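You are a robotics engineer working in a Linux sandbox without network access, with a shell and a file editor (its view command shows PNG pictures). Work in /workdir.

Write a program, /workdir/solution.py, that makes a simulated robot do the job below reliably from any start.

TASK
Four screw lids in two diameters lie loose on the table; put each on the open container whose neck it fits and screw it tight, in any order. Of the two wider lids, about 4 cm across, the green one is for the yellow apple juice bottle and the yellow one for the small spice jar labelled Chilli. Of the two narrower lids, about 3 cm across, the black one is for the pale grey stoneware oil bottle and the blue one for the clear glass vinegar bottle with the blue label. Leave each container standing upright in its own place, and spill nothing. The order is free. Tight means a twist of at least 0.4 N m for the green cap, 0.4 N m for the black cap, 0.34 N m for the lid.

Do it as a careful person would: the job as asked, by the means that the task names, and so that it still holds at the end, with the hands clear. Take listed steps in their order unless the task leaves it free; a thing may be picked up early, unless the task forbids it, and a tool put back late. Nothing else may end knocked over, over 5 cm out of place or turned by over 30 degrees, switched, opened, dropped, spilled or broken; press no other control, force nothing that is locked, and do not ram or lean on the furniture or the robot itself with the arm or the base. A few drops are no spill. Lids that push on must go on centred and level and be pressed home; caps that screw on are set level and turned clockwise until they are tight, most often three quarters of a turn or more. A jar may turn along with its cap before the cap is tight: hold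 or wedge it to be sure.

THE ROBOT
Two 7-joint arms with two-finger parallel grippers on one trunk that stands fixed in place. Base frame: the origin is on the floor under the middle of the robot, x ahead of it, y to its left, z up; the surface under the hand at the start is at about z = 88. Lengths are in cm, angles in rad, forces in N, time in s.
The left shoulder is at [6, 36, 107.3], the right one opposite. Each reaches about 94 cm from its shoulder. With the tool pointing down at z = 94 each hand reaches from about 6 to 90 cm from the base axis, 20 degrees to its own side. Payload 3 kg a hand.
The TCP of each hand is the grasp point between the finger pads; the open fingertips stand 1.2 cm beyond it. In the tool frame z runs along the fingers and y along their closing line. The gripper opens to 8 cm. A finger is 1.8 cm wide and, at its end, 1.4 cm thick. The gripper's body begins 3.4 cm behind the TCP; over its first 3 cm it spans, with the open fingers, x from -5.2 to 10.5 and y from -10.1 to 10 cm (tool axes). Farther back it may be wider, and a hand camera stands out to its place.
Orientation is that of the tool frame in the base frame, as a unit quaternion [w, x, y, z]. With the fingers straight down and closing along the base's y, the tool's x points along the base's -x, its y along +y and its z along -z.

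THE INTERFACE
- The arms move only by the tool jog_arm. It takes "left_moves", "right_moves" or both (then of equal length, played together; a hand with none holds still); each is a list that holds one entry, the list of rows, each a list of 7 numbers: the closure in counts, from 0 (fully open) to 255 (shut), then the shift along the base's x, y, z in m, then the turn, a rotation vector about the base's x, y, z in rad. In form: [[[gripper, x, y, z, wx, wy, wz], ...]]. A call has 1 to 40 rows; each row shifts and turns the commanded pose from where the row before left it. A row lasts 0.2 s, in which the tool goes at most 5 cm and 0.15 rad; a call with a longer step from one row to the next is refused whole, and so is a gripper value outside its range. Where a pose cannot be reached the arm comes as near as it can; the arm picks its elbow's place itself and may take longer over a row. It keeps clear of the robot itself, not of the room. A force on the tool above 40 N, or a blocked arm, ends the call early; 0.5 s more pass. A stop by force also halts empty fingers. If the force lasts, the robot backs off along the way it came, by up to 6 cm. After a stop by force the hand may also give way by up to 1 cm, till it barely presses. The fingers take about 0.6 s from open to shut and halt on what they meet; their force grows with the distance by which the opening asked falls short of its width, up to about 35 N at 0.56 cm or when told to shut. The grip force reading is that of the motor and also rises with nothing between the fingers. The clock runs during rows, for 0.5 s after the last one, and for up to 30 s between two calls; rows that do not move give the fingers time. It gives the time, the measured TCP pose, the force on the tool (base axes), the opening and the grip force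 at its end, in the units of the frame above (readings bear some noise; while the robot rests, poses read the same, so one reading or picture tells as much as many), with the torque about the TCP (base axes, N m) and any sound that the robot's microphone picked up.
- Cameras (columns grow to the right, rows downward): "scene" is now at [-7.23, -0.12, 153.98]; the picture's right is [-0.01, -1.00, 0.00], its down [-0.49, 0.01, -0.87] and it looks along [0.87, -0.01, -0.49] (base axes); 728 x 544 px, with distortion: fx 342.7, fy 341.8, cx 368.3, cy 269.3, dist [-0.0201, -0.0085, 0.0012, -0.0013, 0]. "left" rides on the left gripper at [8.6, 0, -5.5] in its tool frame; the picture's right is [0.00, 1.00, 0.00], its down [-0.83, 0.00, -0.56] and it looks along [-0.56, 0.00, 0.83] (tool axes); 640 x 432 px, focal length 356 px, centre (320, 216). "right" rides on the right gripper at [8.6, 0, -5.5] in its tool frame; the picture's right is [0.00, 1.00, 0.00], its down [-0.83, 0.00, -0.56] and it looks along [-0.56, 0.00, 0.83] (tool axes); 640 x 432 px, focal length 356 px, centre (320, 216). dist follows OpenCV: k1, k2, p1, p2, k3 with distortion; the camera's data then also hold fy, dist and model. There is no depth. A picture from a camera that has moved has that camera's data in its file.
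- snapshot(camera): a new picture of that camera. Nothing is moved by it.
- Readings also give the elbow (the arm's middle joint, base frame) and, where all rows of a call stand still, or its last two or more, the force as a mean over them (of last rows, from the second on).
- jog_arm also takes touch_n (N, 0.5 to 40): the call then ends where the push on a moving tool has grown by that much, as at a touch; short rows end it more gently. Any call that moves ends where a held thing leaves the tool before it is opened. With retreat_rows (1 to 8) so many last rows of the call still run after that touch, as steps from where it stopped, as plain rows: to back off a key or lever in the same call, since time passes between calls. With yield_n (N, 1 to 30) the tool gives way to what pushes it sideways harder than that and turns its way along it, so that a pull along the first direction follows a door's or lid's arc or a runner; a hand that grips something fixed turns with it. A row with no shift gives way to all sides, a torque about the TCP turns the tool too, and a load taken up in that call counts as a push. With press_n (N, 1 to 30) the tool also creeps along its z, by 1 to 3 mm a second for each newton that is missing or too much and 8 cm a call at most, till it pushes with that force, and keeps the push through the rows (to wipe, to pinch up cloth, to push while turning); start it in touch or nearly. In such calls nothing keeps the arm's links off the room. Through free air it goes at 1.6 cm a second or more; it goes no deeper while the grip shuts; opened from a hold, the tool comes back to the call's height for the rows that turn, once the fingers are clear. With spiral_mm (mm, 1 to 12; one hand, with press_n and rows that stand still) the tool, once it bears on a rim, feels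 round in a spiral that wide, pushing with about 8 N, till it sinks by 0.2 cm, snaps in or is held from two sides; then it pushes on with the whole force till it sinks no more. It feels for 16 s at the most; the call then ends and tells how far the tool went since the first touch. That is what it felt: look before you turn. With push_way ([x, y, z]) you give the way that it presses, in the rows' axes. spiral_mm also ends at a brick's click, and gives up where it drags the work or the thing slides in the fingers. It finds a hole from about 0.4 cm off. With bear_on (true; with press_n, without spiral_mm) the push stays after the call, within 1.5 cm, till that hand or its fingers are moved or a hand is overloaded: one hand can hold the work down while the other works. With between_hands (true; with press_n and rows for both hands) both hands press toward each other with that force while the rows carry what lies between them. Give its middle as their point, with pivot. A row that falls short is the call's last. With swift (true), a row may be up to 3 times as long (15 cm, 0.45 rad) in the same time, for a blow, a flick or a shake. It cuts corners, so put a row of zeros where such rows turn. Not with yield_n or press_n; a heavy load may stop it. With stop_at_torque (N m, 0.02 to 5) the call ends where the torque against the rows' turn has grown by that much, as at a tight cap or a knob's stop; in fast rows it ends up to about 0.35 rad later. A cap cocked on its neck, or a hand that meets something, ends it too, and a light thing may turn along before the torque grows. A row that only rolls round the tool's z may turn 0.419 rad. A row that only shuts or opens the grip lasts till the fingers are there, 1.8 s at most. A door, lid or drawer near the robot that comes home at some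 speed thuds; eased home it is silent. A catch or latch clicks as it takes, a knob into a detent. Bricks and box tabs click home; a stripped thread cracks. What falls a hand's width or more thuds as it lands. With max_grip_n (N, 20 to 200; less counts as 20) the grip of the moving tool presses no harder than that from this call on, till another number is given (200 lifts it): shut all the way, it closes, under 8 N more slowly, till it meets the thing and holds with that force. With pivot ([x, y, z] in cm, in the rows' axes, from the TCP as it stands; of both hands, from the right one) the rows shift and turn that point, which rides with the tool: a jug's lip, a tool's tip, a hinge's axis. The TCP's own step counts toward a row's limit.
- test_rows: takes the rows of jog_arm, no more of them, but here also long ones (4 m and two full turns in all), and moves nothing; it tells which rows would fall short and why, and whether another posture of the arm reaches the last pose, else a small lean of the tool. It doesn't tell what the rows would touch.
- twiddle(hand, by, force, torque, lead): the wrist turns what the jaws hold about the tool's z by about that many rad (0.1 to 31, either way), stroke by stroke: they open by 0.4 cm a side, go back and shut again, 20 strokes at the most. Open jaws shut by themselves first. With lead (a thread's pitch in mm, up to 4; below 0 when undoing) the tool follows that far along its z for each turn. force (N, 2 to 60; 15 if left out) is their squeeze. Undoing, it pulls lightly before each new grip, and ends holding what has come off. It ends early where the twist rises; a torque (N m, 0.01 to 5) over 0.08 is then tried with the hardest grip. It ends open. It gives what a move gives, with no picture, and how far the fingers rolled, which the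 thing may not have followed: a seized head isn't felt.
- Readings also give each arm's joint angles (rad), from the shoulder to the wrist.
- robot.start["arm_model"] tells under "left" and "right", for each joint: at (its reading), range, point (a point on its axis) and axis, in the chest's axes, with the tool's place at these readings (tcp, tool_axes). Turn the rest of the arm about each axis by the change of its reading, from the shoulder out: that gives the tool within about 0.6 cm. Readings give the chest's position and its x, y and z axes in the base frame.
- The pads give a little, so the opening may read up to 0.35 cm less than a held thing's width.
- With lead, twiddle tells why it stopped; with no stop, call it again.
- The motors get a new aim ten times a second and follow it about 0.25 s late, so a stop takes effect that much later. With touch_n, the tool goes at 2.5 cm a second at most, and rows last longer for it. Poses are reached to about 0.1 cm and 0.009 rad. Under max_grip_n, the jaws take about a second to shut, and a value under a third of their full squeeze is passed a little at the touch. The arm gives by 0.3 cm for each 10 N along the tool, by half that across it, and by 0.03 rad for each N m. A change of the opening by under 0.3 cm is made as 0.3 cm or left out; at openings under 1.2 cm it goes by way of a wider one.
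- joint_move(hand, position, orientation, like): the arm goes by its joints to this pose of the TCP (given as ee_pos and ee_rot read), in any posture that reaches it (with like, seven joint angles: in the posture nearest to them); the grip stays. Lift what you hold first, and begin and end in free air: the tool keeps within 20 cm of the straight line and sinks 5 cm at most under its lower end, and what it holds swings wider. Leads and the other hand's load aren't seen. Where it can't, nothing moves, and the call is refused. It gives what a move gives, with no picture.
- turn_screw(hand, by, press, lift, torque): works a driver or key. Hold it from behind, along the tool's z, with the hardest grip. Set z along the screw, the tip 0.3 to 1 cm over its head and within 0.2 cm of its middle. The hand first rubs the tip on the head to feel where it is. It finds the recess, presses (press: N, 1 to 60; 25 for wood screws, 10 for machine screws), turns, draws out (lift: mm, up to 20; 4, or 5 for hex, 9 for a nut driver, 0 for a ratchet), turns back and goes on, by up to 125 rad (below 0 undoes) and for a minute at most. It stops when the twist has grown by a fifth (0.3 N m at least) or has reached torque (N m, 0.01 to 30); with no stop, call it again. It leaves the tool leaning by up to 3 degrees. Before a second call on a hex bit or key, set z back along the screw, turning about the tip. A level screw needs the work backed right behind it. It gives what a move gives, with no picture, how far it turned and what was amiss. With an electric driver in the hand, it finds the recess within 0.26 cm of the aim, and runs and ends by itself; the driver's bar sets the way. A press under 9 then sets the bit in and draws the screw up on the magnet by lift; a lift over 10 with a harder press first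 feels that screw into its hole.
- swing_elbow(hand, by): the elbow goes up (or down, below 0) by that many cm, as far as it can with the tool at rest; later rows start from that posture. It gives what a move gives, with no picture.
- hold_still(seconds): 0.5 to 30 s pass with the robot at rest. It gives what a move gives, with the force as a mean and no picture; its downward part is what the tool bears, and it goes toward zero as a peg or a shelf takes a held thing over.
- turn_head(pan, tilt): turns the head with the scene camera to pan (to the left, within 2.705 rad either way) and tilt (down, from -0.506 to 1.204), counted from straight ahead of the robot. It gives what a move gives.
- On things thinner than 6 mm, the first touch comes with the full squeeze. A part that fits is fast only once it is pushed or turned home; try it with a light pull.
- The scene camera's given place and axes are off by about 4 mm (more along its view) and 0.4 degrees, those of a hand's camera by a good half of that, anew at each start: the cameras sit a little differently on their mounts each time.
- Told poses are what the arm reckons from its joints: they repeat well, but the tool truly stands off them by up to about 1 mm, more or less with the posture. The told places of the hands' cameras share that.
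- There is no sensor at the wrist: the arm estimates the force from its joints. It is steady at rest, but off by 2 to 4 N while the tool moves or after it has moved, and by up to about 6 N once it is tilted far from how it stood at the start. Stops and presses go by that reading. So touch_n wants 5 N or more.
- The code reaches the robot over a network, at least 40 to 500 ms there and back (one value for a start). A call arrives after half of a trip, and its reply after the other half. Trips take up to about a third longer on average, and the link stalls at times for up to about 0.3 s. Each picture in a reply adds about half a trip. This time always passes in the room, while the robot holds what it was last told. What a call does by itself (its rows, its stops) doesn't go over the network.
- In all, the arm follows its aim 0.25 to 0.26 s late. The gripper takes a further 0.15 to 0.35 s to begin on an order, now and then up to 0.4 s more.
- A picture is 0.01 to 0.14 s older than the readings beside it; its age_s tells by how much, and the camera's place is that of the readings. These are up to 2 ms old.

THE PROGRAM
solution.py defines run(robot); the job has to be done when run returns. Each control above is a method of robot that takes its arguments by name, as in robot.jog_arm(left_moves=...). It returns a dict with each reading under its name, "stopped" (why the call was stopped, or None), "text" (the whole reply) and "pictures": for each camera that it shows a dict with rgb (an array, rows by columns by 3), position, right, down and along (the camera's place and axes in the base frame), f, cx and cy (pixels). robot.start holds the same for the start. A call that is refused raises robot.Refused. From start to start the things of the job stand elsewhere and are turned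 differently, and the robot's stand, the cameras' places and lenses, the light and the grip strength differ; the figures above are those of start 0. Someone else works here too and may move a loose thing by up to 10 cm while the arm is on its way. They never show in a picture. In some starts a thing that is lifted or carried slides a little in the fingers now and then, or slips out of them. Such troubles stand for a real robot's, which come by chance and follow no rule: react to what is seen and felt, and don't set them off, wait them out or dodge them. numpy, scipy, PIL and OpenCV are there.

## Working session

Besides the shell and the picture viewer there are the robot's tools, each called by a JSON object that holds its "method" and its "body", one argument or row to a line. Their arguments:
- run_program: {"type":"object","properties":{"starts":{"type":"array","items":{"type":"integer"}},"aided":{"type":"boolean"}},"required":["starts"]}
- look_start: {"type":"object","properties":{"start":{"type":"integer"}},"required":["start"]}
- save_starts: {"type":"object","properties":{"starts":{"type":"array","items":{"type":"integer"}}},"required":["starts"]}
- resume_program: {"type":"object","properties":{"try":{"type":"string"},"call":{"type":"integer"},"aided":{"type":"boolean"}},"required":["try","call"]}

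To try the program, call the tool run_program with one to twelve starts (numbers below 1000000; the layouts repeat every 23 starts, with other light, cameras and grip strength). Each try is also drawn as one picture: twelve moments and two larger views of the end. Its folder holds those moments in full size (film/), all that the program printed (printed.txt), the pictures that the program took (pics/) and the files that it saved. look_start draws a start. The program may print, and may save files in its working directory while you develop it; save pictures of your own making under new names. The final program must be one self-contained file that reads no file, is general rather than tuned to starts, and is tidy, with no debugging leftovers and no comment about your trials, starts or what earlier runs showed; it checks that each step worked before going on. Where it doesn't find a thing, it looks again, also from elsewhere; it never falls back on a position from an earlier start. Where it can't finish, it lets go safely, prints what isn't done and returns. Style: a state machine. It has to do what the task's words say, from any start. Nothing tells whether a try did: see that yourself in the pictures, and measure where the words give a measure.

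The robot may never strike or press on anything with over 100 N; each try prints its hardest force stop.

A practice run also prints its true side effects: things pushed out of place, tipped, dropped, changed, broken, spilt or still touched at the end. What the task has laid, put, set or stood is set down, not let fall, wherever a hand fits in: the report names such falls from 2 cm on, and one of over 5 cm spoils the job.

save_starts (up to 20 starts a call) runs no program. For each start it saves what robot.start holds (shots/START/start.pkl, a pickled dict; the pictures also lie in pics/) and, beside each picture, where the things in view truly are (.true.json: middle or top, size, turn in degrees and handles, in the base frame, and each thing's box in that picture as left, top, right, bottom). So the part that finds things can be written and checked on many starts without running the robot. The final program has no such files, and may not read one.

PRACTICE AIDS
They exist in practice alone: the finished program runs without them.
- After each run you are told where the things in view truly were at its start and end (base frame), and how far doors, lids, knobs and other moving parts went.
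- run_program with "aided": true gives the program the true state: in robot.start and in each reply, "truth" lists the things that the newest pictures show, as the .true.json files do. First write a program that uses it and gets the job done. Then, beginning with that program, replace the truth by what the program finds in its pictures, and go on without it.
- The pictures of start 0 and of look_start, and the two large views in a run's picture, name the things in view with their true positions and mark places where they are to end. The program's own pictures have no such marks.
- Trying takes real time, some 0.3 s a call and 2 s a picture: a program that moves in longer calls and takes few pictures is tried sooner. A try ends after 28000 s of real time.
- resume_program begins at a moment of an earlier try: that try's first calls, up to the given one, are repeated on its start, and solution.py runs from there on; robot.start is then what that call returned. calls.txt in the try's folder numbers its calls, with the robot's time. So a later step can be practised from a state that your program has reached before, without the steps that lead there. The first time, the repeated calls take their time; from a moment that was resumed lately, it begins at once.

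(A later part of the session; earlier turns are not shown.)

{"method": "run_program", "body": {
  "starts": [4,8],
  "aided": true
}}

```text
start 4: the program ran to its end; ended at 640 s after 348 calls; force stops 0; side effects: none; picture: runs/012_start4/film.png
truly, at the start (base frame, cm): apple juice bottle middle [54.5, 39.1, 97.9], turned -91.0 degrees; stoneware oil bottle middle [58.6, 22.9, 98.6], turned -49.0 degrees; condiment bottle middle [54.8, -28.1, 99.6], turned 114.0 degrees; spice jar middle [45.1, 2.1, 93.0], turned 0.0 degrees; lid middle [50.0, -18.0, 88.9], turned -90.0 degrees; lid middle [50.0, -4.0, 88.9], turned -90.0 degrees; green cap middle [50.0, 25.0, 88.8], turned -90.0 degrees
truly, at the end (base frame, cm): apple juice bottle middle [54.5, 39.1, 97.9], turned -92.0 degrees; stoneware oil bottle middle [58.6, 22.9, 98.6], turned -50.0 degrees; condiment bottle middle [54.8, -28.0, 99.6], turned 113.0 degrees; spice jar middle [45.1, 2.0, 93.0], turned 2.0 degrees; lid middle [54.8, -28.0, 110.7], turned 135.0 degrees; green cap middle [54.5, 39.1, 107.4], turned -106.0 degrees; black cap middle [58.6, 22.9, 108.9], turned 129.0 degrees
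locate black lid right [-0.1   0.13]
locate oil bottle left [-0.1   0.23]
offset [-0.03  0.03 -0.91] 0
sunk 0.9393599693710826
1.10:0.12 2.20:-0.06 3.30:-0.03 4.39:0.31 4.45:0.27 4.52:0.36 4.58:0.51 4.64:0.62 
locate green lid left [-0.4  -0.07]
locate apple juice bottle right [0.57 0.33]
offset [-0.02  0.09 -0.94] 0
sunk 0.9793599693710746
1.10:0.06 2.20:0.05 3.30:-0.01 4.36:-0.22s 4.41:0.27 4.48:0.39 4.55:0.45 4.61:0.54 4.68:0.57 4.75:0.46 4.82:0.49 4.88:0.46 4.94:0.55 5.01:0.69 
locate blue lid right [-0.2  0.1]
locate vinegar bottle left [ 0.  -0.9]
offset [ 0.02  0.09 -0.65] 1
sunk 1.1499999999999915
1.10:-0.13 2.20:-0.08 3.30:-0.21 4.38:-0.14s 4.44:0.04 4.51:0.10 4.58:0.15 4.65:0.17 4.92:-0.17s 4.96:0.45 5.03:0.48 5.09:0.50 5.16:0.41 5.23:0.47 5.29:0.34 5.35:0.60 
locate yellow lid right [-0.1  -0.33]
locate spice jar left [-0.03  0.27]
offset [ 0.01  0.06 -0.89] 0
sunk 1.1393599693710854
1.10:0.06 2.20:-0.03 3.30:0.10 4.32:-0.09s 4.37:0.30 4.43:0.31 4.50:0.46 4.56:0.43 4.64:0.59

start 8: the program ran to its end; ended at 199 s after 97 calls; force stops 0; side effects: juice bottle/cap is still touched; picture: runs/012_start8/film.png
truly, at the start (base frame, cm): apple juice bottle middle [46.2, 46.2, 97.9], turned -85.0 degrees; stoneware oil bottle middle [61.2, 16.1, 98.6], turned 159.0 degrees; condiment bottle middle [60.8, -33.4, 99.6], turned -83.0 degrees; spice jar middle [56.3, -7.4, 93.0], turned -105.0 degrees; lid middle [50.0, -13.0, 88.9], turned -90.0 degrees; green cap middle [50.0, 30.0, 88.8], turned -90.0 degrees; lid middle [50.0, 1.0, 88.9], turned -90.0 degrees; black cap middle [50.0, 15.0, 88.8], turned -90.0 degrees; red cherry middle [76.2, 41.7, 89.6], turned -149.0 degrees; red cherry middle [75.5, 44.3, 89.6], turned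 160.0 degrees
truly, at the end (base frame, cm): apple juice bottle middle [46.2, 46.2, 97.9], turned -85.0 degrees; stoneware oil bottle middle [61.2, 16.3, 98.6], turned 158.0 degrees; condiment bottle middle [60.8, -33.4, 99.6], turned -83.0 degrees; spice jar middle [56.3, -7.4, 93.0], turned -105.0 degrees; green cap middle [36.3, 38.1, 131.1], turned -119.0 degrees; black cap middle [61.2, 16.3, 108.9], turned 60.0 degrees
locate black lid right [-0.27  0.03]
locate oil bottle left [-0.27 -0.23]
offset [ 0.07 -0.04 -0.99] 0
sunk 0.5293599693710718
sunk 0.8893599693710712
1.10:0.07 2.21:0.07 3.31:0.01 4.36:0.09s 4.42:0.40 4.49:0.50 4.55:0.56 4.61:0.73 
locate green lid left [ 0.2  -0.03]
HOLD: joint_move was refused: it found no way there; nothing moved
left [ 36.14  38.22 131.91] 3.85
right [ 61.26 -11.66 136.1 ] 8.01
Not done: the green lid is not tight on the apple juice bottle.
Not done: the blue lid is not tight on the vinegar bottle.
Not done: the yellow lid is not tight on the spice jar.
```

```bash
cd /workdir; grep -n "snap.*seat" runs/012_start4/log.txt; awk '/ screw /{p=1} / release /{p=0} p' runs/012_start4/log.txt | grep -v hold_ | sed -E 's/jog_a|screw|g255|Q\[.*//g; s/\{.*\}//' | cut -c1-170 | sed -n '42,125p'
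```

```text
45:31 snap right seat:oil
127:105 snap left seat:apple
232:202 snap right seat:vinegar
334:293 snap right seat:spice
135 t267   l  n3 d[0. 0. 0.] w-0.07  -> [54.47, 39.08, 108.33] F[0.8, 2.0, -0.6] T0.55 w3.88/36.3 | [54.22, 38.84, 96.26] F[2.7, -3.1, 5.4] T-0.07   
139 t272   l  n3 d[0. 0. 0.] w-0.07  -> [54.47, 39.08, 108.33] F[0.9, 0.9, 1.0] T0.64 w3.88/36.1 | [54.21, 38.83, 96.26] F[3.0, -3.1, 5.3] T-0.2   
143 t276   l  n3 d[0. 0. 0.] w-0.07  -> [54.49, 39.05, 108.31] F[0.0, 1.4, -1.1] T0.83 w3.88/35.9 | [54.2, 38.81, 96.25] F[3.2, -4.2, 5.2] T-0.18   
147 t280   l  n3 d[0. 0. 0.] w-0.07  -> [54.54, 39.06, 108.31] F[-1.4, 2.3, 0.0] T0.67 w3.88/35.8 | [54.2, 38.83, 96.25] F[3.5, -3.9, 5.1] T-0.08   
151 t285   l  n3 d[0. 0. 0.] w-0.07  -> [54.51, 39.07, 108.32] F[-1.1, 2.1, -1.7] T0.74 w3.85/35.9 | [54.21, 38.86, 96.25] F[3.8, -1.9, 5.0] T-0.08   
155 t289   l  n3 d[0. 0. 0.] w-0.07  -> [54.51, 39.09, 108.3] F[0.8, 2.0, -0.7] T0.81 w3.81/34.9 | [54.17, 38.84, 96.25] F[2.3, -3.1, 5.3] T-0.02   
159 t294   l  n3 d[0. 0. 0.] w-0.07  -> [54.53, 39.12, 108.28] F[-0.6, 2.0, -0.9] T0.84 w3.81/34.7 | [54.17, 38.85, 96.25] F[2.1, -2.0, 5.5] T-0.13   
163 t298   l  n3 d[0. 0. 0.] w-0.07  -> [54.51, 39.12, 108.25] F[0.8, 2.8, -1.5] T0.84 w3.81/35.0 | [54.15, 38.84, 96.26] F[1.0, -2.7, 6.9] T-0.34   
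167 t303   l g64 n3 d[0. 0. 0.] w0.00  -> [54.55, 39.06, 108.34] F[-1.3, 2.9, 0.1] T0.07 w6.02/0.1 | [54.19, 38.87, 96.24] F[2.2, -3.0, 4.7] T0.56   
168 t305   l g64 n7 d[-0.02  0.03  0.  ] w0.70  -> [54.5, 39.09, 108.29] F[0.7, 0.9, -1.3] T0.0 w6.02/0.1 | [54.19, 38.87, 96.24] F[2.2, -2.5, 4.3] T0.49   
208 t388   r  n17 d[ 0.    0.   -0.06] w-1.10  -> [54.75, -28.12, 111.66] F[2.4, -2.6, 1.4] T0.07 w3.08/35.8 | [54.87, -27.67, 96.28] F[0.4, 4.1, -0.5] T-0.04   
209 t389   r g89 n3 d[0. 0. 0.] w0.00  -> [54.8, -28.1, 111.53] F[1.4, -1.0, -0.5] T0.19 w5.18/0.0 | [54.89, -27.71, 96.27] F[1.2, 2.5, -0.2] T0.03   
210 t392   r g89 n9 d[0.1  0.02 0.11] w1.10  -> [54.88, -28.08, 111.59] F[1.4, -1.4, 0.1] T0.04 w5.18/0.0 | [54.89, -27.71, 96.27] F[1.7, 2.5, 0.3] T0.12   
211 t394   r  n3 d[0. 0. 0.] w0.00  -> [54.86, -28.09, 111.6] F[0.7, -1.7, 0.0] T-0.03 w3.04/36.3 | [54.9, -27.7, 96.27] F[2.3, 2.4, 0.1] T0.17   
212 t399   r  n17 d[ 0.    0.   -0.06] w-1.10  -> [54.86, -28.06, 111.54] F[4.4, -1.1, -1.8] T0.11 w3.04/36.1 | [54.87, -27.69, 96.28] F[0.4, 3.6, 0.9] T-0.11   
213 t402   r g89 n3 d[0. 0. 0.] w0.00  -> [54.86, -28.07, 111.63] F[1.4, -0.4, 0.6] T-0.02 w5.25/0.0 | [54.89, -27.71, 96.27] F[1.3, 2.7, -0.2] T-0.02   
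214 t404   r g89 n9 d[ 0.04 -0.01 -0.05] w1.09  -> [54.88, -28.05, 111.54] F[1.0, -1.9, -0.1] T0.14 w5.25/0.1 | [54.89, -27.7, 96.27] F[1.1, 2.5, -0.4] T-0.06   
215 t406   r  n3 d[0. 0. 0.] w0.00  -> [54.86, -28.06, 111.54] F[0.8, -1.8, 0.3] T0.15 w3.08/35.9 | [54.9, -27.69, 96.27] F[1.8, 3.2, -0.5] T-0.01   
216 t411   r  n17 d[ 0.    0.   -0.06] w-1.10  -> [54.91, -27.99, 111.51] F[2.2, -1.4, 0.3] T-0.03 w3.08/35.7 | [54.89, -27.66, 96.28] F[0.0, 4.3, 0.6] T0.0   
217 t413   r g89 n3 d[0. 0. 0.] w0.00  -> [54.91, -27.98, 111.58] F[1.4, -0.3, -0.9] T0.09 w5.18/0.1 | [54.89, -27.72, 96.27] F[0.6, 2.5, -1.0] T0.09   
218 t415   r g89 n9 d[-0.01 -0.1  -0.06] w1.10  -> [54.92, -28.03, 111.49] F[0.4, -1.5, 0.4] T-0.05 w5.18/0.0 | [54.9, -27.71, 96.27] F[0.5, 2.4, -0.7] T0.09   
219 t417   r  n3 d[0. 0. 0.] w0.00  -> [54.89, -28.05, 111.5] F[-0.6, -1.7, 0.6] T-0.03 w3.04/36.1 | [54.91, -27.7, 96.27] F[1.3, 2.6, -0.7] T-0.02   
220 t422   r  n17 d[ 0.    0.   -0.06] w-1.10  -> [54.91, -28.12, 111.44] F[1.0, -2.0, 1.7] T0.08 w3.04/36.4 | [54.9, -27.72, 96.27] F[1.6, 2.5, 0.5] T-0.03  stopped in r
221 t423   r g89 n3 d[0. 0. 0.] w0.00  -> [54.92, -28.13, 111.44] F[1.5, -1.2, 1.5] T0.06 w5.25/0.0 | [54.88, -27.74, 96.26] F[0.6, 1.7, 0.0] T-0.02   
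222 t426   r g89 n9 d[-0.02  0.05  0.02] w1.07  -> [54.85, -28.03, 111.41] F[1.9, -1.0, 0.1] T0.08 w5.25/0.1 | [54.88, -27.74, 96.26] F[0.4, 1.8, 0.0] T-0.05   
223 t428   r  n3 d[0. 0. 0.] w0.00  -> [54.83, -28.04, 111.4] F[1.3, -1.0, 0.4] T-0.04 w3.08/36.2 | [54.91, -27.72, 96.27] F[1.2, 2.5, -0.1] T0.01   
224 t429   r  n3 d[0. 0. 0.] w-0.07  -> [54.86, -28.01, 111.4] F[0.6, -1.4, 1.6] T0.17 w3.08/35.7 | [54.91, -27.7, 96.27] F[3.2, 2.8, 0.4] T-0.29   
225 t430   r  n3 d[0. 0. 0.] w-0.07  -> [54.84, -28.02, 111.4] F[0.9, -1.3, 1.4] T0.25 w3.08/36.3 | [54.9, -27.7, 96.27] F[2.9, 2.7, 0.5] T-0.32   
226 t431   r  n3 d[0. 0. 0.] w-0.07  -> [54.86, -28.01, 111.39] F[-1.4, -1.1, 0.6] T0.35 w3.08/36.0 | [54.91, -27.7, 96.27] F[3.1, 2.4, 0.8] T-0.32   
227 t433   r  n3 d[0. 0. 0.] w-0.07  -> [54.85, -28.0, 111.39] F[-0.9, -0.2, 0.8] T0.37 w3.08/35.9 | [54.9, -27.69, 96.27] F[2.4, 2.8, 0.9] T-0.35   
228 t434   r  n13 d[ 0.    0.   -0.05] w-0.83  -> [54.94, -28.02, 111.43] F[-0.1, -0.5, 1.1] T0.03 w3.04/35.9 | [54.91, -27.62, 96.28] F[2.1, 1.4, -0.3] T-0.01  stopped i
      blue [55.0, -27.9, 110.8] tilt 1 yaw 135.0
229 t436   r  n3 d[0. 0. 0.] w-0.07  -> [54.89, -28.01, 111.43] F[-0.8, -0.9, 1.1] T0.63 w3.04/36.5 | [54.87, -27.59, 96.28] F[2.2, 0.7, 0.2] T-0.77   
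233 t440   r  n3 d[0. 0. 0.] w-0.07  -> [54.95, -28.0, 111.44] F[-1.6, -0.6, 0.9] T0.69 w3.04/36.0 | [54.88, -27.6, 96.28] F[2.9, 0.5, -0.2] T-0.78   
237 t444   r  n3 d[0. 0. 0.] w-0.07  -> [54.9, -28.05, 111.43] F[-1.4, -0.4, 0.3] T0.59 w3.08/35.9 | [54.86, -27.64, 96.28] F[3.0, -0.3, -0.4] T-0.86   
241 t449   r  n3 d[0. 0. 0.] w-0.07  -> [54.95, -28.02, 111.44] F[-2.7, -1.1, 0.2] T0.62 w3.08/36.4 | [54.89, -27.61, 96.28] F[2.7, 0.3, -1.2] T-0.76   
245 t453   r  n3 d[0. 0. 0.] w-0.07  -> [54.96, -28.02, 111.43] F[-2.1, -0.6, 1.0] T0.79 w3.08/36.1 | [54.89, -27.61, 96.28] F[3.2, 1.5, -0.3] T-0.6   
249 t458   r  n3 d[0. 0. 0.] w-0.07  -> [54.93, -28.03, 111.44] F[-2.0, -1.5, 1.2] T0.6 w3.04/36.8 | [54.9, -27.59, 96.28] F[3.0, 1.3, -0.2] T-0.59   
253 t462   r  n3 d[0. 0. 0.] w-0.07  -> [54.89, -28.07, 111.44] F[-2.0, 0.2, 0.7] T0.73 w3.04/36.3 | [54.89, -27.6, 96.28] F[4.1, 1.4, 0.3] T-0.99   
257 t467   r g89 n3 d[0. 0. 0.] w0.00  -> [54.97, -28.05, 111.44] F[0.0, 0.1, 0.7] T0.07 w5.25/0.1 | [54.89, -27.59, 96.27] F[-0.6, 2.8, -0.5] T0.05   
      blue [55.0, -28.1, 110.8] tilt 1 yaw 135.0
258 t469   r g89 n9 d[-0.07 -0.03  0.  ] w1.04  -> [54.91, -28.06, 111.45] F[1.8, 0.2, 0.1] T0.19 w5.25/0.1 | [54.9, -27.6, 96.27] F[-0.8, 3.0, -0.6] T0.07   
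299 t556   r  n17 d[ 0.    0.   -0.06] w-1.10  -> [45.08, 2.06, 98.54] F[3.4, -0.2, 4.0] T0.17 w3.81/35.6 | [44.95, 2.4, 93.7] F[-1.1, 0.6, -0.2] T0.0   
300 t557   r g67 n3 d[0. 0. 0.] w0.00  -> [45.08, 2.06, 98.43] F[1.0, -0.9, 0.5] T0.1 w5.92/0.1 | [44.97, 2.4, 93.7] F[-0.4, 0.8, -0.3] T0.02   
301 t560   r g67 n9 d[0.06 0.06 0.11] w1.10  -> [45.1, 2.17, 98.45] F[0.0, -1.3, 0.1] T0.12 w5.92/0.0 | [44.96, 2.4, 93.7] F[-0.5, 0.6, 0.2] T-0.05   
302 t561   r  n3 d[0. 0. 0.] w0.00  -> [45.06, 2.14, 98.45] F[-0.1, -1.7, 0.2] T0.08 w3.81/35.7 | [44.98, 2.42, 93.7] F[0.4, 1.5, 0.1] T-0.06   
303 t565   r  n17 d[ 0.    0.   -0.06] w-1.10  -> [45.13, 2.18, 98.4] F[0.6, -3.7, 1.7] T-0.07 w3.81/35.7 | [44.97, 2.43, 93.72] F[2.4, 1.4, 0.8] T-0.06   
304 t567   r g67 n3 d[0. 0. 0.] w0.00  -> [45.16, 2.23, 98.49] F[1.4, -2.0, 1.3] T-0.02 w5.92/0.0 | [44.95, 2.41, 93.7] F[1.2, 1.9, 0.3] T-0.11   
305 t569   r g67 n9 d[-0.02 -0.11 -0.01] w1.10  -> [45.24, 2.15, 98.48] F[0.3, -0.5, -0.7] T-0.02 w5.92/0.1 | [44.97, 2.4, 93.7] F[1.4, 1.3, 0.1] T-0.13   
306 t571   r  n3 d[0. 0. 0.] w0.00  -> [45.18, 2.1, 98.49] F[-0.6, -1.4, -0.7] T-0.08 w3.85/36.1 | [44.99, 2.44, 93.7] F[3.1, 1.8, 0.0] T-0.11   
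307 t576   r  n17 d[ 0.    0.   -0.06] w-1.10  -> [45.12, 2.11, 98.44] F[0.7, -2.4, 0.6] T0.18 w3.85/35.8 | [44.97, 2.44, 93.73] F[1.4, 2.6, -0.7] T-0.06   
308 t578   r g67 n3 d[0. 0. 0.] w0.00  -> [45.13, 2.15, 98.51] F[0.6, -0.8, 0.4] T-0.02 w5.95/0.0 | [44.96, 2.42, 93.7] F[0.8, 1.2, -2.3] T-0.04   
309 t580   r g67 n9 d[ 0.01 -0.03 -0.09] w1.10  -> [45.11, 2.12, 98.4] F[0.4, -0.8, 0.1] T0.04 w5.95/0.1 | [44.97, 2.41, 93.7] F[1.6, 1.0, -2.4] T-0.03   
310 t582   r  n3 d[0. 0. 0.] w0.00  -> [45.15, 2.12, 98.41] F[-1.6, -0.6, 0.2] T-0.07 w3.81/35.8 | [44.98, 2.42, 93.7] F[1.7, 1.6, -2.1] T0.11   
311 t588   r  n17 d[ 0.    0.   -0.06] w-1.10  -> [45.12, 2.11, 98.35] F[1.4, -1.3, 0.2] T-0.06 w3.81/36.4 | [44.97, 2.42, 93.71] F[0.1, 0.3, -1.1] T0.07  stopped in row 
312 t589   r  n3 d[0. 0. 0.] w-0.07  -> [45.08, 2.1, 98.35] F[2.8, -1.2, -0.6] T0.25 w3.81/36.0 | [44.94, 2.41, 93.71] F[-0.9, 0.8, -1.3] T-0.41   
316 t594   r g67 n3 d[0. 0. 0.] w0.00  -> [45.09, 2.1, 98.35] F[1.7, -0.8, -0.8] T0.01 w5.92/0.1 | [44.97, 2.41, 93.71] F[-0.6, 1.0, -1.5] T-0.08   
317 t596   r g67 n9 d[0.05 0.02 0.01] w1.09  -> [45.18, 2.12, 98.39] F[0.4, -0.6, -0.4] T0.11 w5.92/0.0 | [44.97, 2.42, 93.71] F[-0.8, 1.0, -2.4] T-0.08   
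318 t598   r  n3 d[0. 0. 0.] w0.00  -> [45.15, 2.09, 98.38] F[-0.2, -1.2, -0.5] T0.14 w3.81/36.1 | [44.98, 2.42, 93.71] F[-0.4, 1.8, -2.0] T-0.07   
319 t599   r  n3 d[0. 0. 0.] w-0.07  -> [45.18, 2.07, 98.38] F[-1.7, -0.5, 0.9] T0.32 w3.81/36.0 | [45.0, 2.41, 93.71] F[0.9, 2.0, -3.4] T-0.38   
323 t604   r  n3 d[0. 0. 0.] w-0.07  -> [45.15, 2.07, 98.36] F[0.3, -1.0, -1.4] T0.6 w3.81/36.0 | [44.98, 2.39, 93.71] F[-0.3, 1.6, -3.6] T-0.37   
327 t608   r  n3 d[0. 0. 0.] w-0.07  -> [45.16, 2.07, 98.35] F[-0.1, -1.4, -1.1] T0.43 w3.81/35.9 | [45.0, 2.39, 93.71] F[0.5, 1.0, -3.7] T-0.5   
331 t613   r  n3 d[0. 0. 0.] w-0.07  -> [45.12, 2.07, 98.35] F[0.7, -1.5, -0.3] T0.66 w3.81/36.2 | [44.96, 2.39, 93.71] F[0.2, 1.2, -2.6] T-0.59   
335 t618   r g67 n3 d[0. 0. 0.] w0.00  -> [45.16, 2.08, 98.35] F[0.3, -1.8, 0.2] T0.06 w5.92/0.0 | [44.98, 2.41, 93.71] F[-0.3, 1.7, -2.5] T0.17   
336 t619   r g67 n4 d[-0.02  0.04  0.  ] w0.28  -> [45.14, 2.12, 98.32] F[1.2, -0.6, -0.1] T-0.02 w5.92/0.1 | [44.98, 2.41, 93.71] F[-0.3, 1.8, -2.3] T0.18   
```

View /workdir/runs/012_start4/film.png

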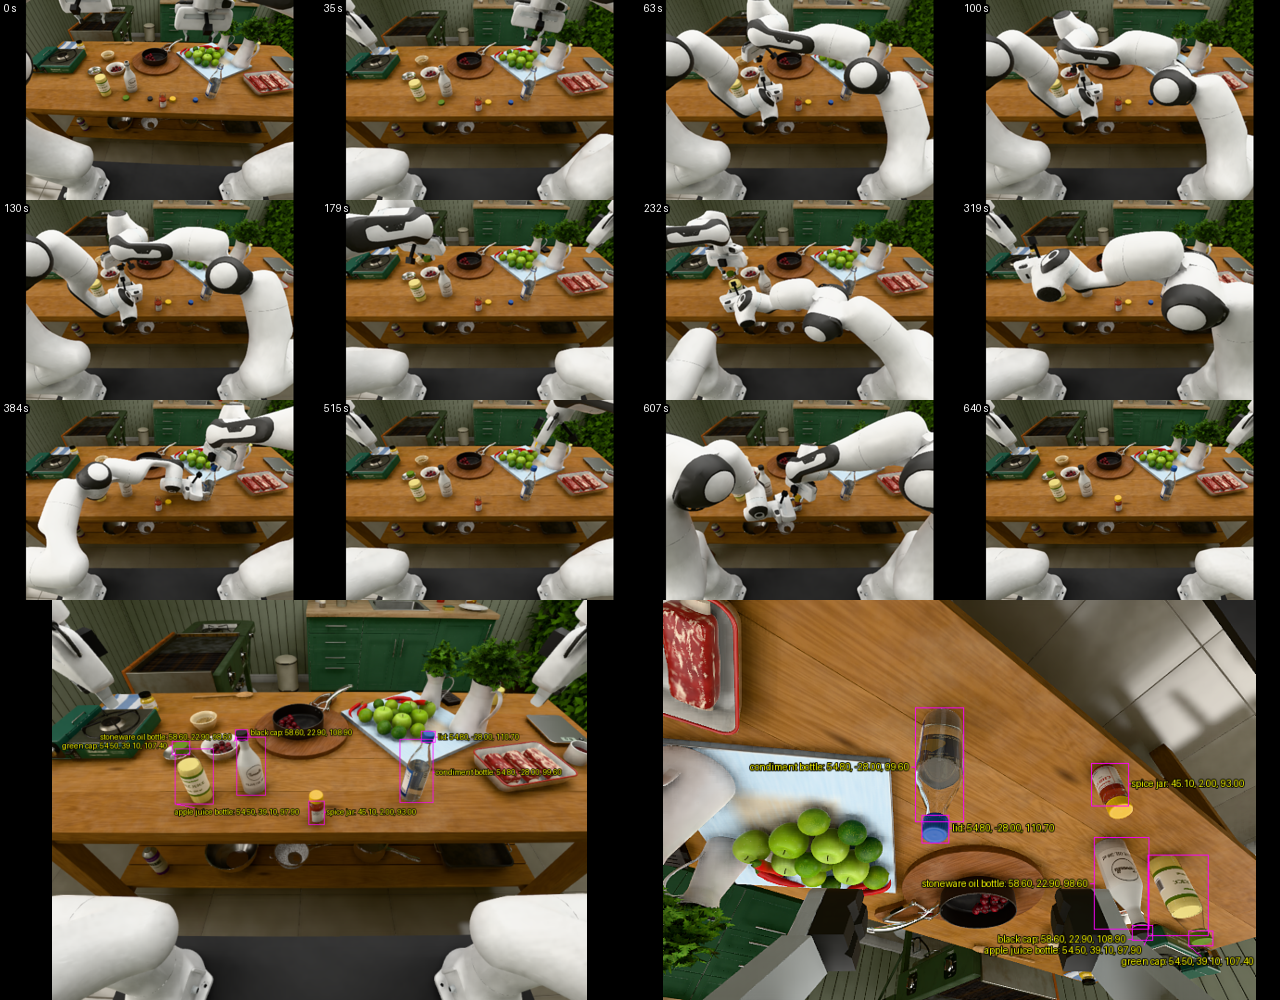

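```bash
cd /workdir; ls; ls dev dev/parts runs | head -120; wc -l dev/parts/*
```

```text
dev
out
pics
runs
shots
solution.py
start0
dev:
__pycache__
build.py
col.py
geo_view.py
kin.py
kin0.py
layouts.json
list.py
main.py
maps
ov.py
parts
prof.py
shape.py
spy.py
t0.py
t1.py
t2.py
t3.py
t4.py
t5.py
t6.py
t7.py
t8.py
v1.py
xb.py

dev/parts:
10_head.py
20_things.py
30_kin.py
40_plan.py
50_see.py
60_arms.py
70_job.py

runs:
003_start0
004_start0
005_start0
006_start1
007_start1
008_start1
009_start0
009_start1
009_start10
009_start11
009_start2
009_start3
009_start4
009_start5
009_start6
009_start7
009_start8
009_start9
010_start12
010_start13
010_start14
010_start15
010_start16
010_start17
010_start18
010_start19
010_start20
010_start21
010_start22
011_start4
012_start4
012_start8
   28 dev/parts/10_head.py
   75 dev/parts/20_things.py
  170 dev/parts/30_kin.py
  308 dev/parts/40_plan.py
  170 dev/parts/50_see.py
   84 dev/parts/60_arms.py
  284 dev/parts/70_job.py
 1119 total
```

```bash
cd /workdir/dev; cat parts/10_head.py parts/20_things.py parts/30_kin.py
```

```text
"""Screw four loose lids onto their containers with a two-armed robot.

One hand holds a container from the side while the other sets the lid on it
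and turns it tight. A container that the two hands cannot share where it
stands is moved to a free spot first and put back afterwards. The job is a
state machine (class Job); any setback leads through RECOVER to a new survey.

Lengths are in cm, angles in rad, and poses are 4 x 4 matrices in the base frame.
"""
from dataclasses import dataclass
from enum import Enum, auto
from functools import cache
from itertools import product

import cv2
import numpy as np
from scipy import ndimage
from scipy.spatial.transform import Rotation

TABLE = 88.0
HANDS = ("left", "right")
OTHER = {"left": "right", "right": "left"}


class Setback(Exception):
    """A step did not work out as planned."""


# ---------------------------------------------------------------- the things

@dataclass(eq=False)
class Thing:
    """A round thing on the table; its profile lists (height, radius) upwards.

    It looks like a cylinder up to `level`, with one colour on top and others on its side.
    """
    name: str
    profile: tuple
    level: float
    colour: str
    side_colours: tuple = ()
    xy: np.ndarray = None
    home: np.ndarray = None

    @property
    def height(self):
        return self.profile[-1][0]

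    @property
    def radius(self):
        return self.profile[0][1]

    def radius_at(self, height):
        return np.interp(height, *np.transpose(self.profile))

    @property
    def top(self):
        """Height and diameter of the part that is gripped from above."""
        return self.profile[-1][0], 2 * self.profile[-1][1]

    def cylinders(self):
        """Rows of (x, y, radius, top z) that enclose the thing."""
        levels = np.arange(self.profile[1][0], self.height, 1.5)
        rows = [(self.radius_at(h), min(h + 1.5, self.height)) for h in levels]
        rows += [(self.radius, self.profile[1][0]), (self.top[1] / 2, self.top[0])]
        return [(*self.xy, radius, TABLE + height) for radius, height in rows]


@dataclass(eq=False)
class Lid(Thing):
    pass


@dataclass(eq=False)
class Container(Thing):
    lid: Lid = None
    hold_height: float = 8.3
    capped: bool = False
    tight: bool = False

    @property
    def top(self):
        if self.capped:
            return self.height + 0.4, 2 * self.lid.radius
        return super().top


def make_containers():
    def lid(colour, diameter, height, *side_colours):
        return Lid(f"{colour} lid", ((0, diameter / 2), (height, diameter / 2)), height, colour, side_colours)

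    return [
        Container("oil bottle", ((0, 3.6), (11, 3.6), (13, 2.9), (16, 1.3), (21.3, 1.3)),
                  11.0, "pale", ("grey",), lid=lid("black", 3.2, 1.6, "dark")),
        Container("apple juice bottle", ((0, 3.4), (13.5, 3.4), (17.5, 1.7), (19.8, 1.7)),
                  12.9, "juice", ("pale", "green"), lid=lid("green", 4.0, 1.6)),
        Container("vinegar bottle", ((0, 3.3), (13, 3.3), (19, 1.3), (23.3, 1.3)),
                  12.5, "grey", ("pale", "blue"), lid=lid("blue", 3.2, 1.8)),
        Container("spice jar", ((0, 2.15), (7.3, 2.15), (8.2, 1.68), (10, 1.68)),
                  7.3, "red", ("pale",), lid=lid("yellow", 3.9, 1.8), hold_height=5.7),
    ]


# ---------------------------------------------------------------- arm geometry

def pose(position, axes):
    matrix = np.eye(4)
    matrix[:3, :3], matrix[:3, 3] = axes, position
    return matrix


def rot(axis, angle):
    return Rotation.from_rotvec(np.multiply.outer(angle, np.eye(3)["xyz".index(axis)])).as_matrix()


def overhead(xy, z, yaw, lean=0.0):
    """Fingers down, the camera's side towards `yaw` and dipped by `lean`."""
    return pose([*xy, z], rot("z", yaw) @ rot("y", lean) @ np.diag([1.0, -1.0, -1.0]))


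def sideways(xy, z, heading):
    """Fingers level and pointing along `heading`, the camera on top."""
    return overhead(xy, z, heading, -np.pi / 2)


def shifted(tool, shift):
    return pose(tool[:3, 3] + shift, tool[:3, :3])


def raised(tool, z):
    return pose([*tool[:2, 3], z], tool[:3, :3])


def difference(start, goal):
    """The shift and the rotation vector that lead from one pose to another."""
    turn = goal[..., :3, :3] @ np.swapaxes(start[..., :3, :3], -1, -2)
    return goal[..., :3, 3] - start[..., :3, 3], Rotation.from_matrix(turn).as_rotvec()


def interpolate(poses, step=3.0, turn_step=0.28):
    dense = [poses[0]]
    for start, goal in zip(poses, poses[1:]):
        shift, turn = difference(start, goal)
        count = int(max(np.linalg.norm(shift) / step, np.linalg.norm(turn) / turn_step)) + 1
        for part in np.arange(1, count + 1) / count:
            axes = Rotation.from_rotvec(part * turn).as_matrix() @ start[:3, :3]
            dense.append(pose(start[:3, 3] + part * shift, axes))
    return np.array(dense)


# The right arm in modified Denavit-Hartenberg form; the left one is its mirror image.
SHOULDER = np.array([6.0, -36.0, 107.3])
LINKS = ((0, 0, 0), (0, 0, -1), (0, 31.6, 1), (8.25, 0, 1), (-8.25, 38.4, -1), (0, 0, 1), (8.8, 0, 1))
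FLANGE_TO_TOOL = pose([0, 0, 20.7], rot("z", 0.75 * np.pi))
JOINT_SIGN = np.array([1, 1, 1, -1, 1, -1, 1.0])
JOINT_ZERO = np.array([0, 0, 0, 0, 0, np.pi, np.pi / 4])
JOINT_LOW = np.array([-2.862, -1.727, -2.862, 0.105, -2.862, -0.575, -3.647])
JOINT_HIGH = np.array([2.862, 1.727, 2.862, 3.036, 2.862, 3.124, 2.076])
MIRROR = np.diag([1.0, -1.0, 1.0, 1.0])


def shoulder(hand):
    return SHOULDER[:2] * (1, -1 if hand == "left" else 1)


def joint_margin(joints):
    return np.minimum(joints - JOINT_LOW, JOINT_HIGH - joints).min(-1)


def link_frames(hand, joints):
    """The frames of the seven links and of the tool, for each row of joint angles."""
    angles = np.atleast_2d(joints) * JOINT_SIGN + JOINT_ZERO
    frames = np.empty((len(angles), 8, 4, 4))
    frame = pose(SHOULDER, np.eye(3))
    for i, (offset, length, twist) in enumerate(LINKS):
        cos, sin, straight = np.cos(angles[:, i]), np.sin(angles[:, i]), 1 - abs(twist)
        link = np.zeros((len(angles), 4, 4))
        link[:, :3, 0] = np.c_[cos, sin * straight, sin * twist]
        link[:, :3, 1] = np.c_[-sin, cos * straight, cos * twist]
        link[:, 1:3, 2] = -twist, straight
        link[:, :, 3] = offset, -length * twist, length * straight, 1
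        frames[:, i] = frame = frame @ link
    frames[:, 7] = frame @ FLANGE_TO_TOOL
    if hand == "left":
        frames = MIRROR @ frames
        frames[:, 7] = frames[:, 7] @ MIRROR
    return frames


def follow(hand, joints, goal):
    """Where the joints go when the tool is jogged to a nearby pose, and whether it gets there."""
    sign = JOINT_SIGN * (-1 if hand == "left" else 1)
    for _ in range(4):
        frames = link_frames(hand, joints)
        shift, turn = difference(frames[:, 7], goal)
        error = np.hstack([shift / 50, turn])
        axes = frames[:, :7, :3, 2] * sign[:, None]
        levers = frames[:, 7:, :3, 3] - frames[:, :7, :3, 3]
        jacobian = np.concatenate([np.cross(axes, levers) / 50, axes], 2)
        normal = jacobian.transpose(0, 2, 1) @ jacobian + 1e-4 * np.eye(6)
        change = (jacobian @ np.linalg.solve(normal, error[..., None]))[..., 0]
        joints = joints + np.clip(change, -0.3, 0.3)
    return joints, np.linalg.norm(error, axis=1) < 2e-3


def postures(hand, goal, samples=96):
    """Joint angles that reach a pose, solved in closed form for a range of wrist rolls."""
    flange = (MIRROR @ goal @ MIRROR if hand == "left" else goal) @ np.linalg.inv(FLANGE_TO_TOOL)
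    up, back = rot("x", np.pi / 2), rot("x", -np.pi / 2)
    q7 = np.tile(np.linspace(-2.86, 2.86, samples), 4)
    wrist_flip, shoulder_flip = np.repeat([0, 1, 0, 1], samples), np.repeat([1, 1, -1, -1], samples)
    wrist = flange[:3, :3] @ (up @ rot("z", q7)).transpose(0, 2, 1)
    reach = np.einsum("nji,nj->ni", wrist, SHOULDER - flange[:3, 3] + 8.8 * wrist[:, :, 0])
    upper, fore = np.hypot(8.25, 31.6), np.hypot(8.25, 38.4)
    cos4 = (upper ** 2 + fore ** 2 - (reach ** 2).sum(1)) / (2 * upper * fore)
    q4 = np.arccos(np.clip(cos4, -1, 1)) - np.arctan2(38.4, -8.25) + np.arctan2(-31.6, -8.25)
    span = rot("z", -q4) @ [-8.25, -31.6, 0] - [-8.25, 38.4, 0]
    sin5 = reach[:, 2] / span[:, 0]
    q5 = np.arcsin(np.clip(sin5, -1, 1))
    q5 = np.where(wrist_flip, np.sign(q5) * np.pi - q5, q5)
    q6 = np.arctan2(span[:, 1], span[:, 0] * np.cos(q5)) - np.arctan2(reach[:, 1], reach[:, 0])
    q6 = (q6 + 1) % (2 * np.pi) - 1
    arm = wrist @ (up @ rot("z", q4) @ back @ rot("z", q5) @ up @ rot("z", q6)).transpose(0, 2, 1)
    q1 = np.arctan2(shoulder_flip * arm[:, 1, 2], shoulder_flip * arm[:, 0, 2])
    q2 = shoulder_flip * np.arccos(np.clip(arm[:, 2, 2], -1, 1))
    q3 = np.arctan2(shoulder_flip * arm[:, 2, 1], -shoulder_flip * arm[:, 2, 0])
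    joints = (np.c_[q1, q2, q3, q4, q5, q6, q7] - JOINT_ZERO) * JOINT_SIGN
    return joints[(abs(cos4) < 1) & (abs(sin5) < 1) & (joint_margin(joints) > 0.15)]


# The robot's shape as balls: (link, x, y, z, radius) on the arm, (x, y, z, radius) on the tool.
ARM_BALLS = np.array([
    (1, 0, -7, 3, 6.3), (1, 0, -14, 0, 6), (2, 0, 0, -9, 6), (2, 4, 3, -3, 6), (2, 8.25, 6, 0, 6),
    (3, 0, 0, 5.5, 6), (3, -4, 5, 2.5, 6), (3, -8.25, 9.5, 0, 5.8), (4, 0, 0, -24, 5.8),
    (4, 0, 2, -20, 5.5), (4, 0, 6, -16, 4.4), (4, 0, 8, -11, 4), (4, 0, 8.5, -6, 4.2),
    (4, 0, 8, 0, 5.3), (4, 0, 4, 0, 5.3), (5, 0, 0, 0.8, 5.2), (5, 4.5, 0, 0.5, 5)])
HAND_BALLS = np.array([
    *product([0], [0], [-14, -17.5, -21, -24.5], [4.6]),
    *product([0], [-7.5, -4.8, 4.8, 7.5], [-13], [2.4]),
    *product([0], np.linspace(-8, 8, 7), [-6.7, -9.5], [2.3]),
    *product([-1, 1], np.linspace(-9.1, 9.1, 11), [-4.4], [1.05]),
    *product([-4.55], [-1, 1], [-5.1, -6.2, -7.3], [0.7]),
    (8.9, 0, -6.5, 2), (6.5, 0, -7.7, 0.8), (4.5, 0, -8.5, 0.8)])
FINGER_BALLS = np.array([(0, 0.7, 0.3, 1), (0, 1.5, -1.3, 1.05), (0, 2, -2.7, 1.05)])


def hand_balls(tools, opening):
    """Rows of (x, y, z, radius) for each tool pose; the fingers' six come last."""
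    finger = FINGER_BALLS + (0, opening / 2, 0, 0)
    balls = np.vstack([HAND_BALLS, finger, finger * (1, -1, 1, 1)])
    centres = balls[:, :3] @ np.swapaxes(tools[..., :3, :3], -1, -2) + tools[..., None, :3, 3]
    return np.concatenate([centres, np.broadcast_to(balls[:, 3:], centres[..., :1].shape)], -1)


def arm_balls(frames):
    """Rows of (x, y, z, radius) for each set of link frames."""
    frames = frames[:, ARM_BALLS[:, 0].astype(int)]
    centres = np.einsum("nsij,sj->nsi", frames[..., :3, :3], ARM_BALLS[:, 1:4]) + frames[..., :3, 3]
    return np.concatenate([centres, np.broadcast_to(ARM_BALLS[:, 4:], centres[..., :1].shape)], -1)


def body_balls(hand, joints, opening):
    frames = link_frames(hand, joints)
    return np.concatenate([arm_balls(frames), hand_balls(frames[:, 7], opening)], 1)


def ball_gap(balls, others):
    """The least gap between each set of balls and a fixed set of others."""
    a, b = balls[..., :3], others[:, :3]
    squared = (a ** 2).sum(-1)[..., None] + (b ** 2).sum(-1) - 2 * a @ b.T
    return (np.sqrt(np.maximum(squared, 0)) - others[:, 3] - balls[..., 3:]).min((-1, -2))
```

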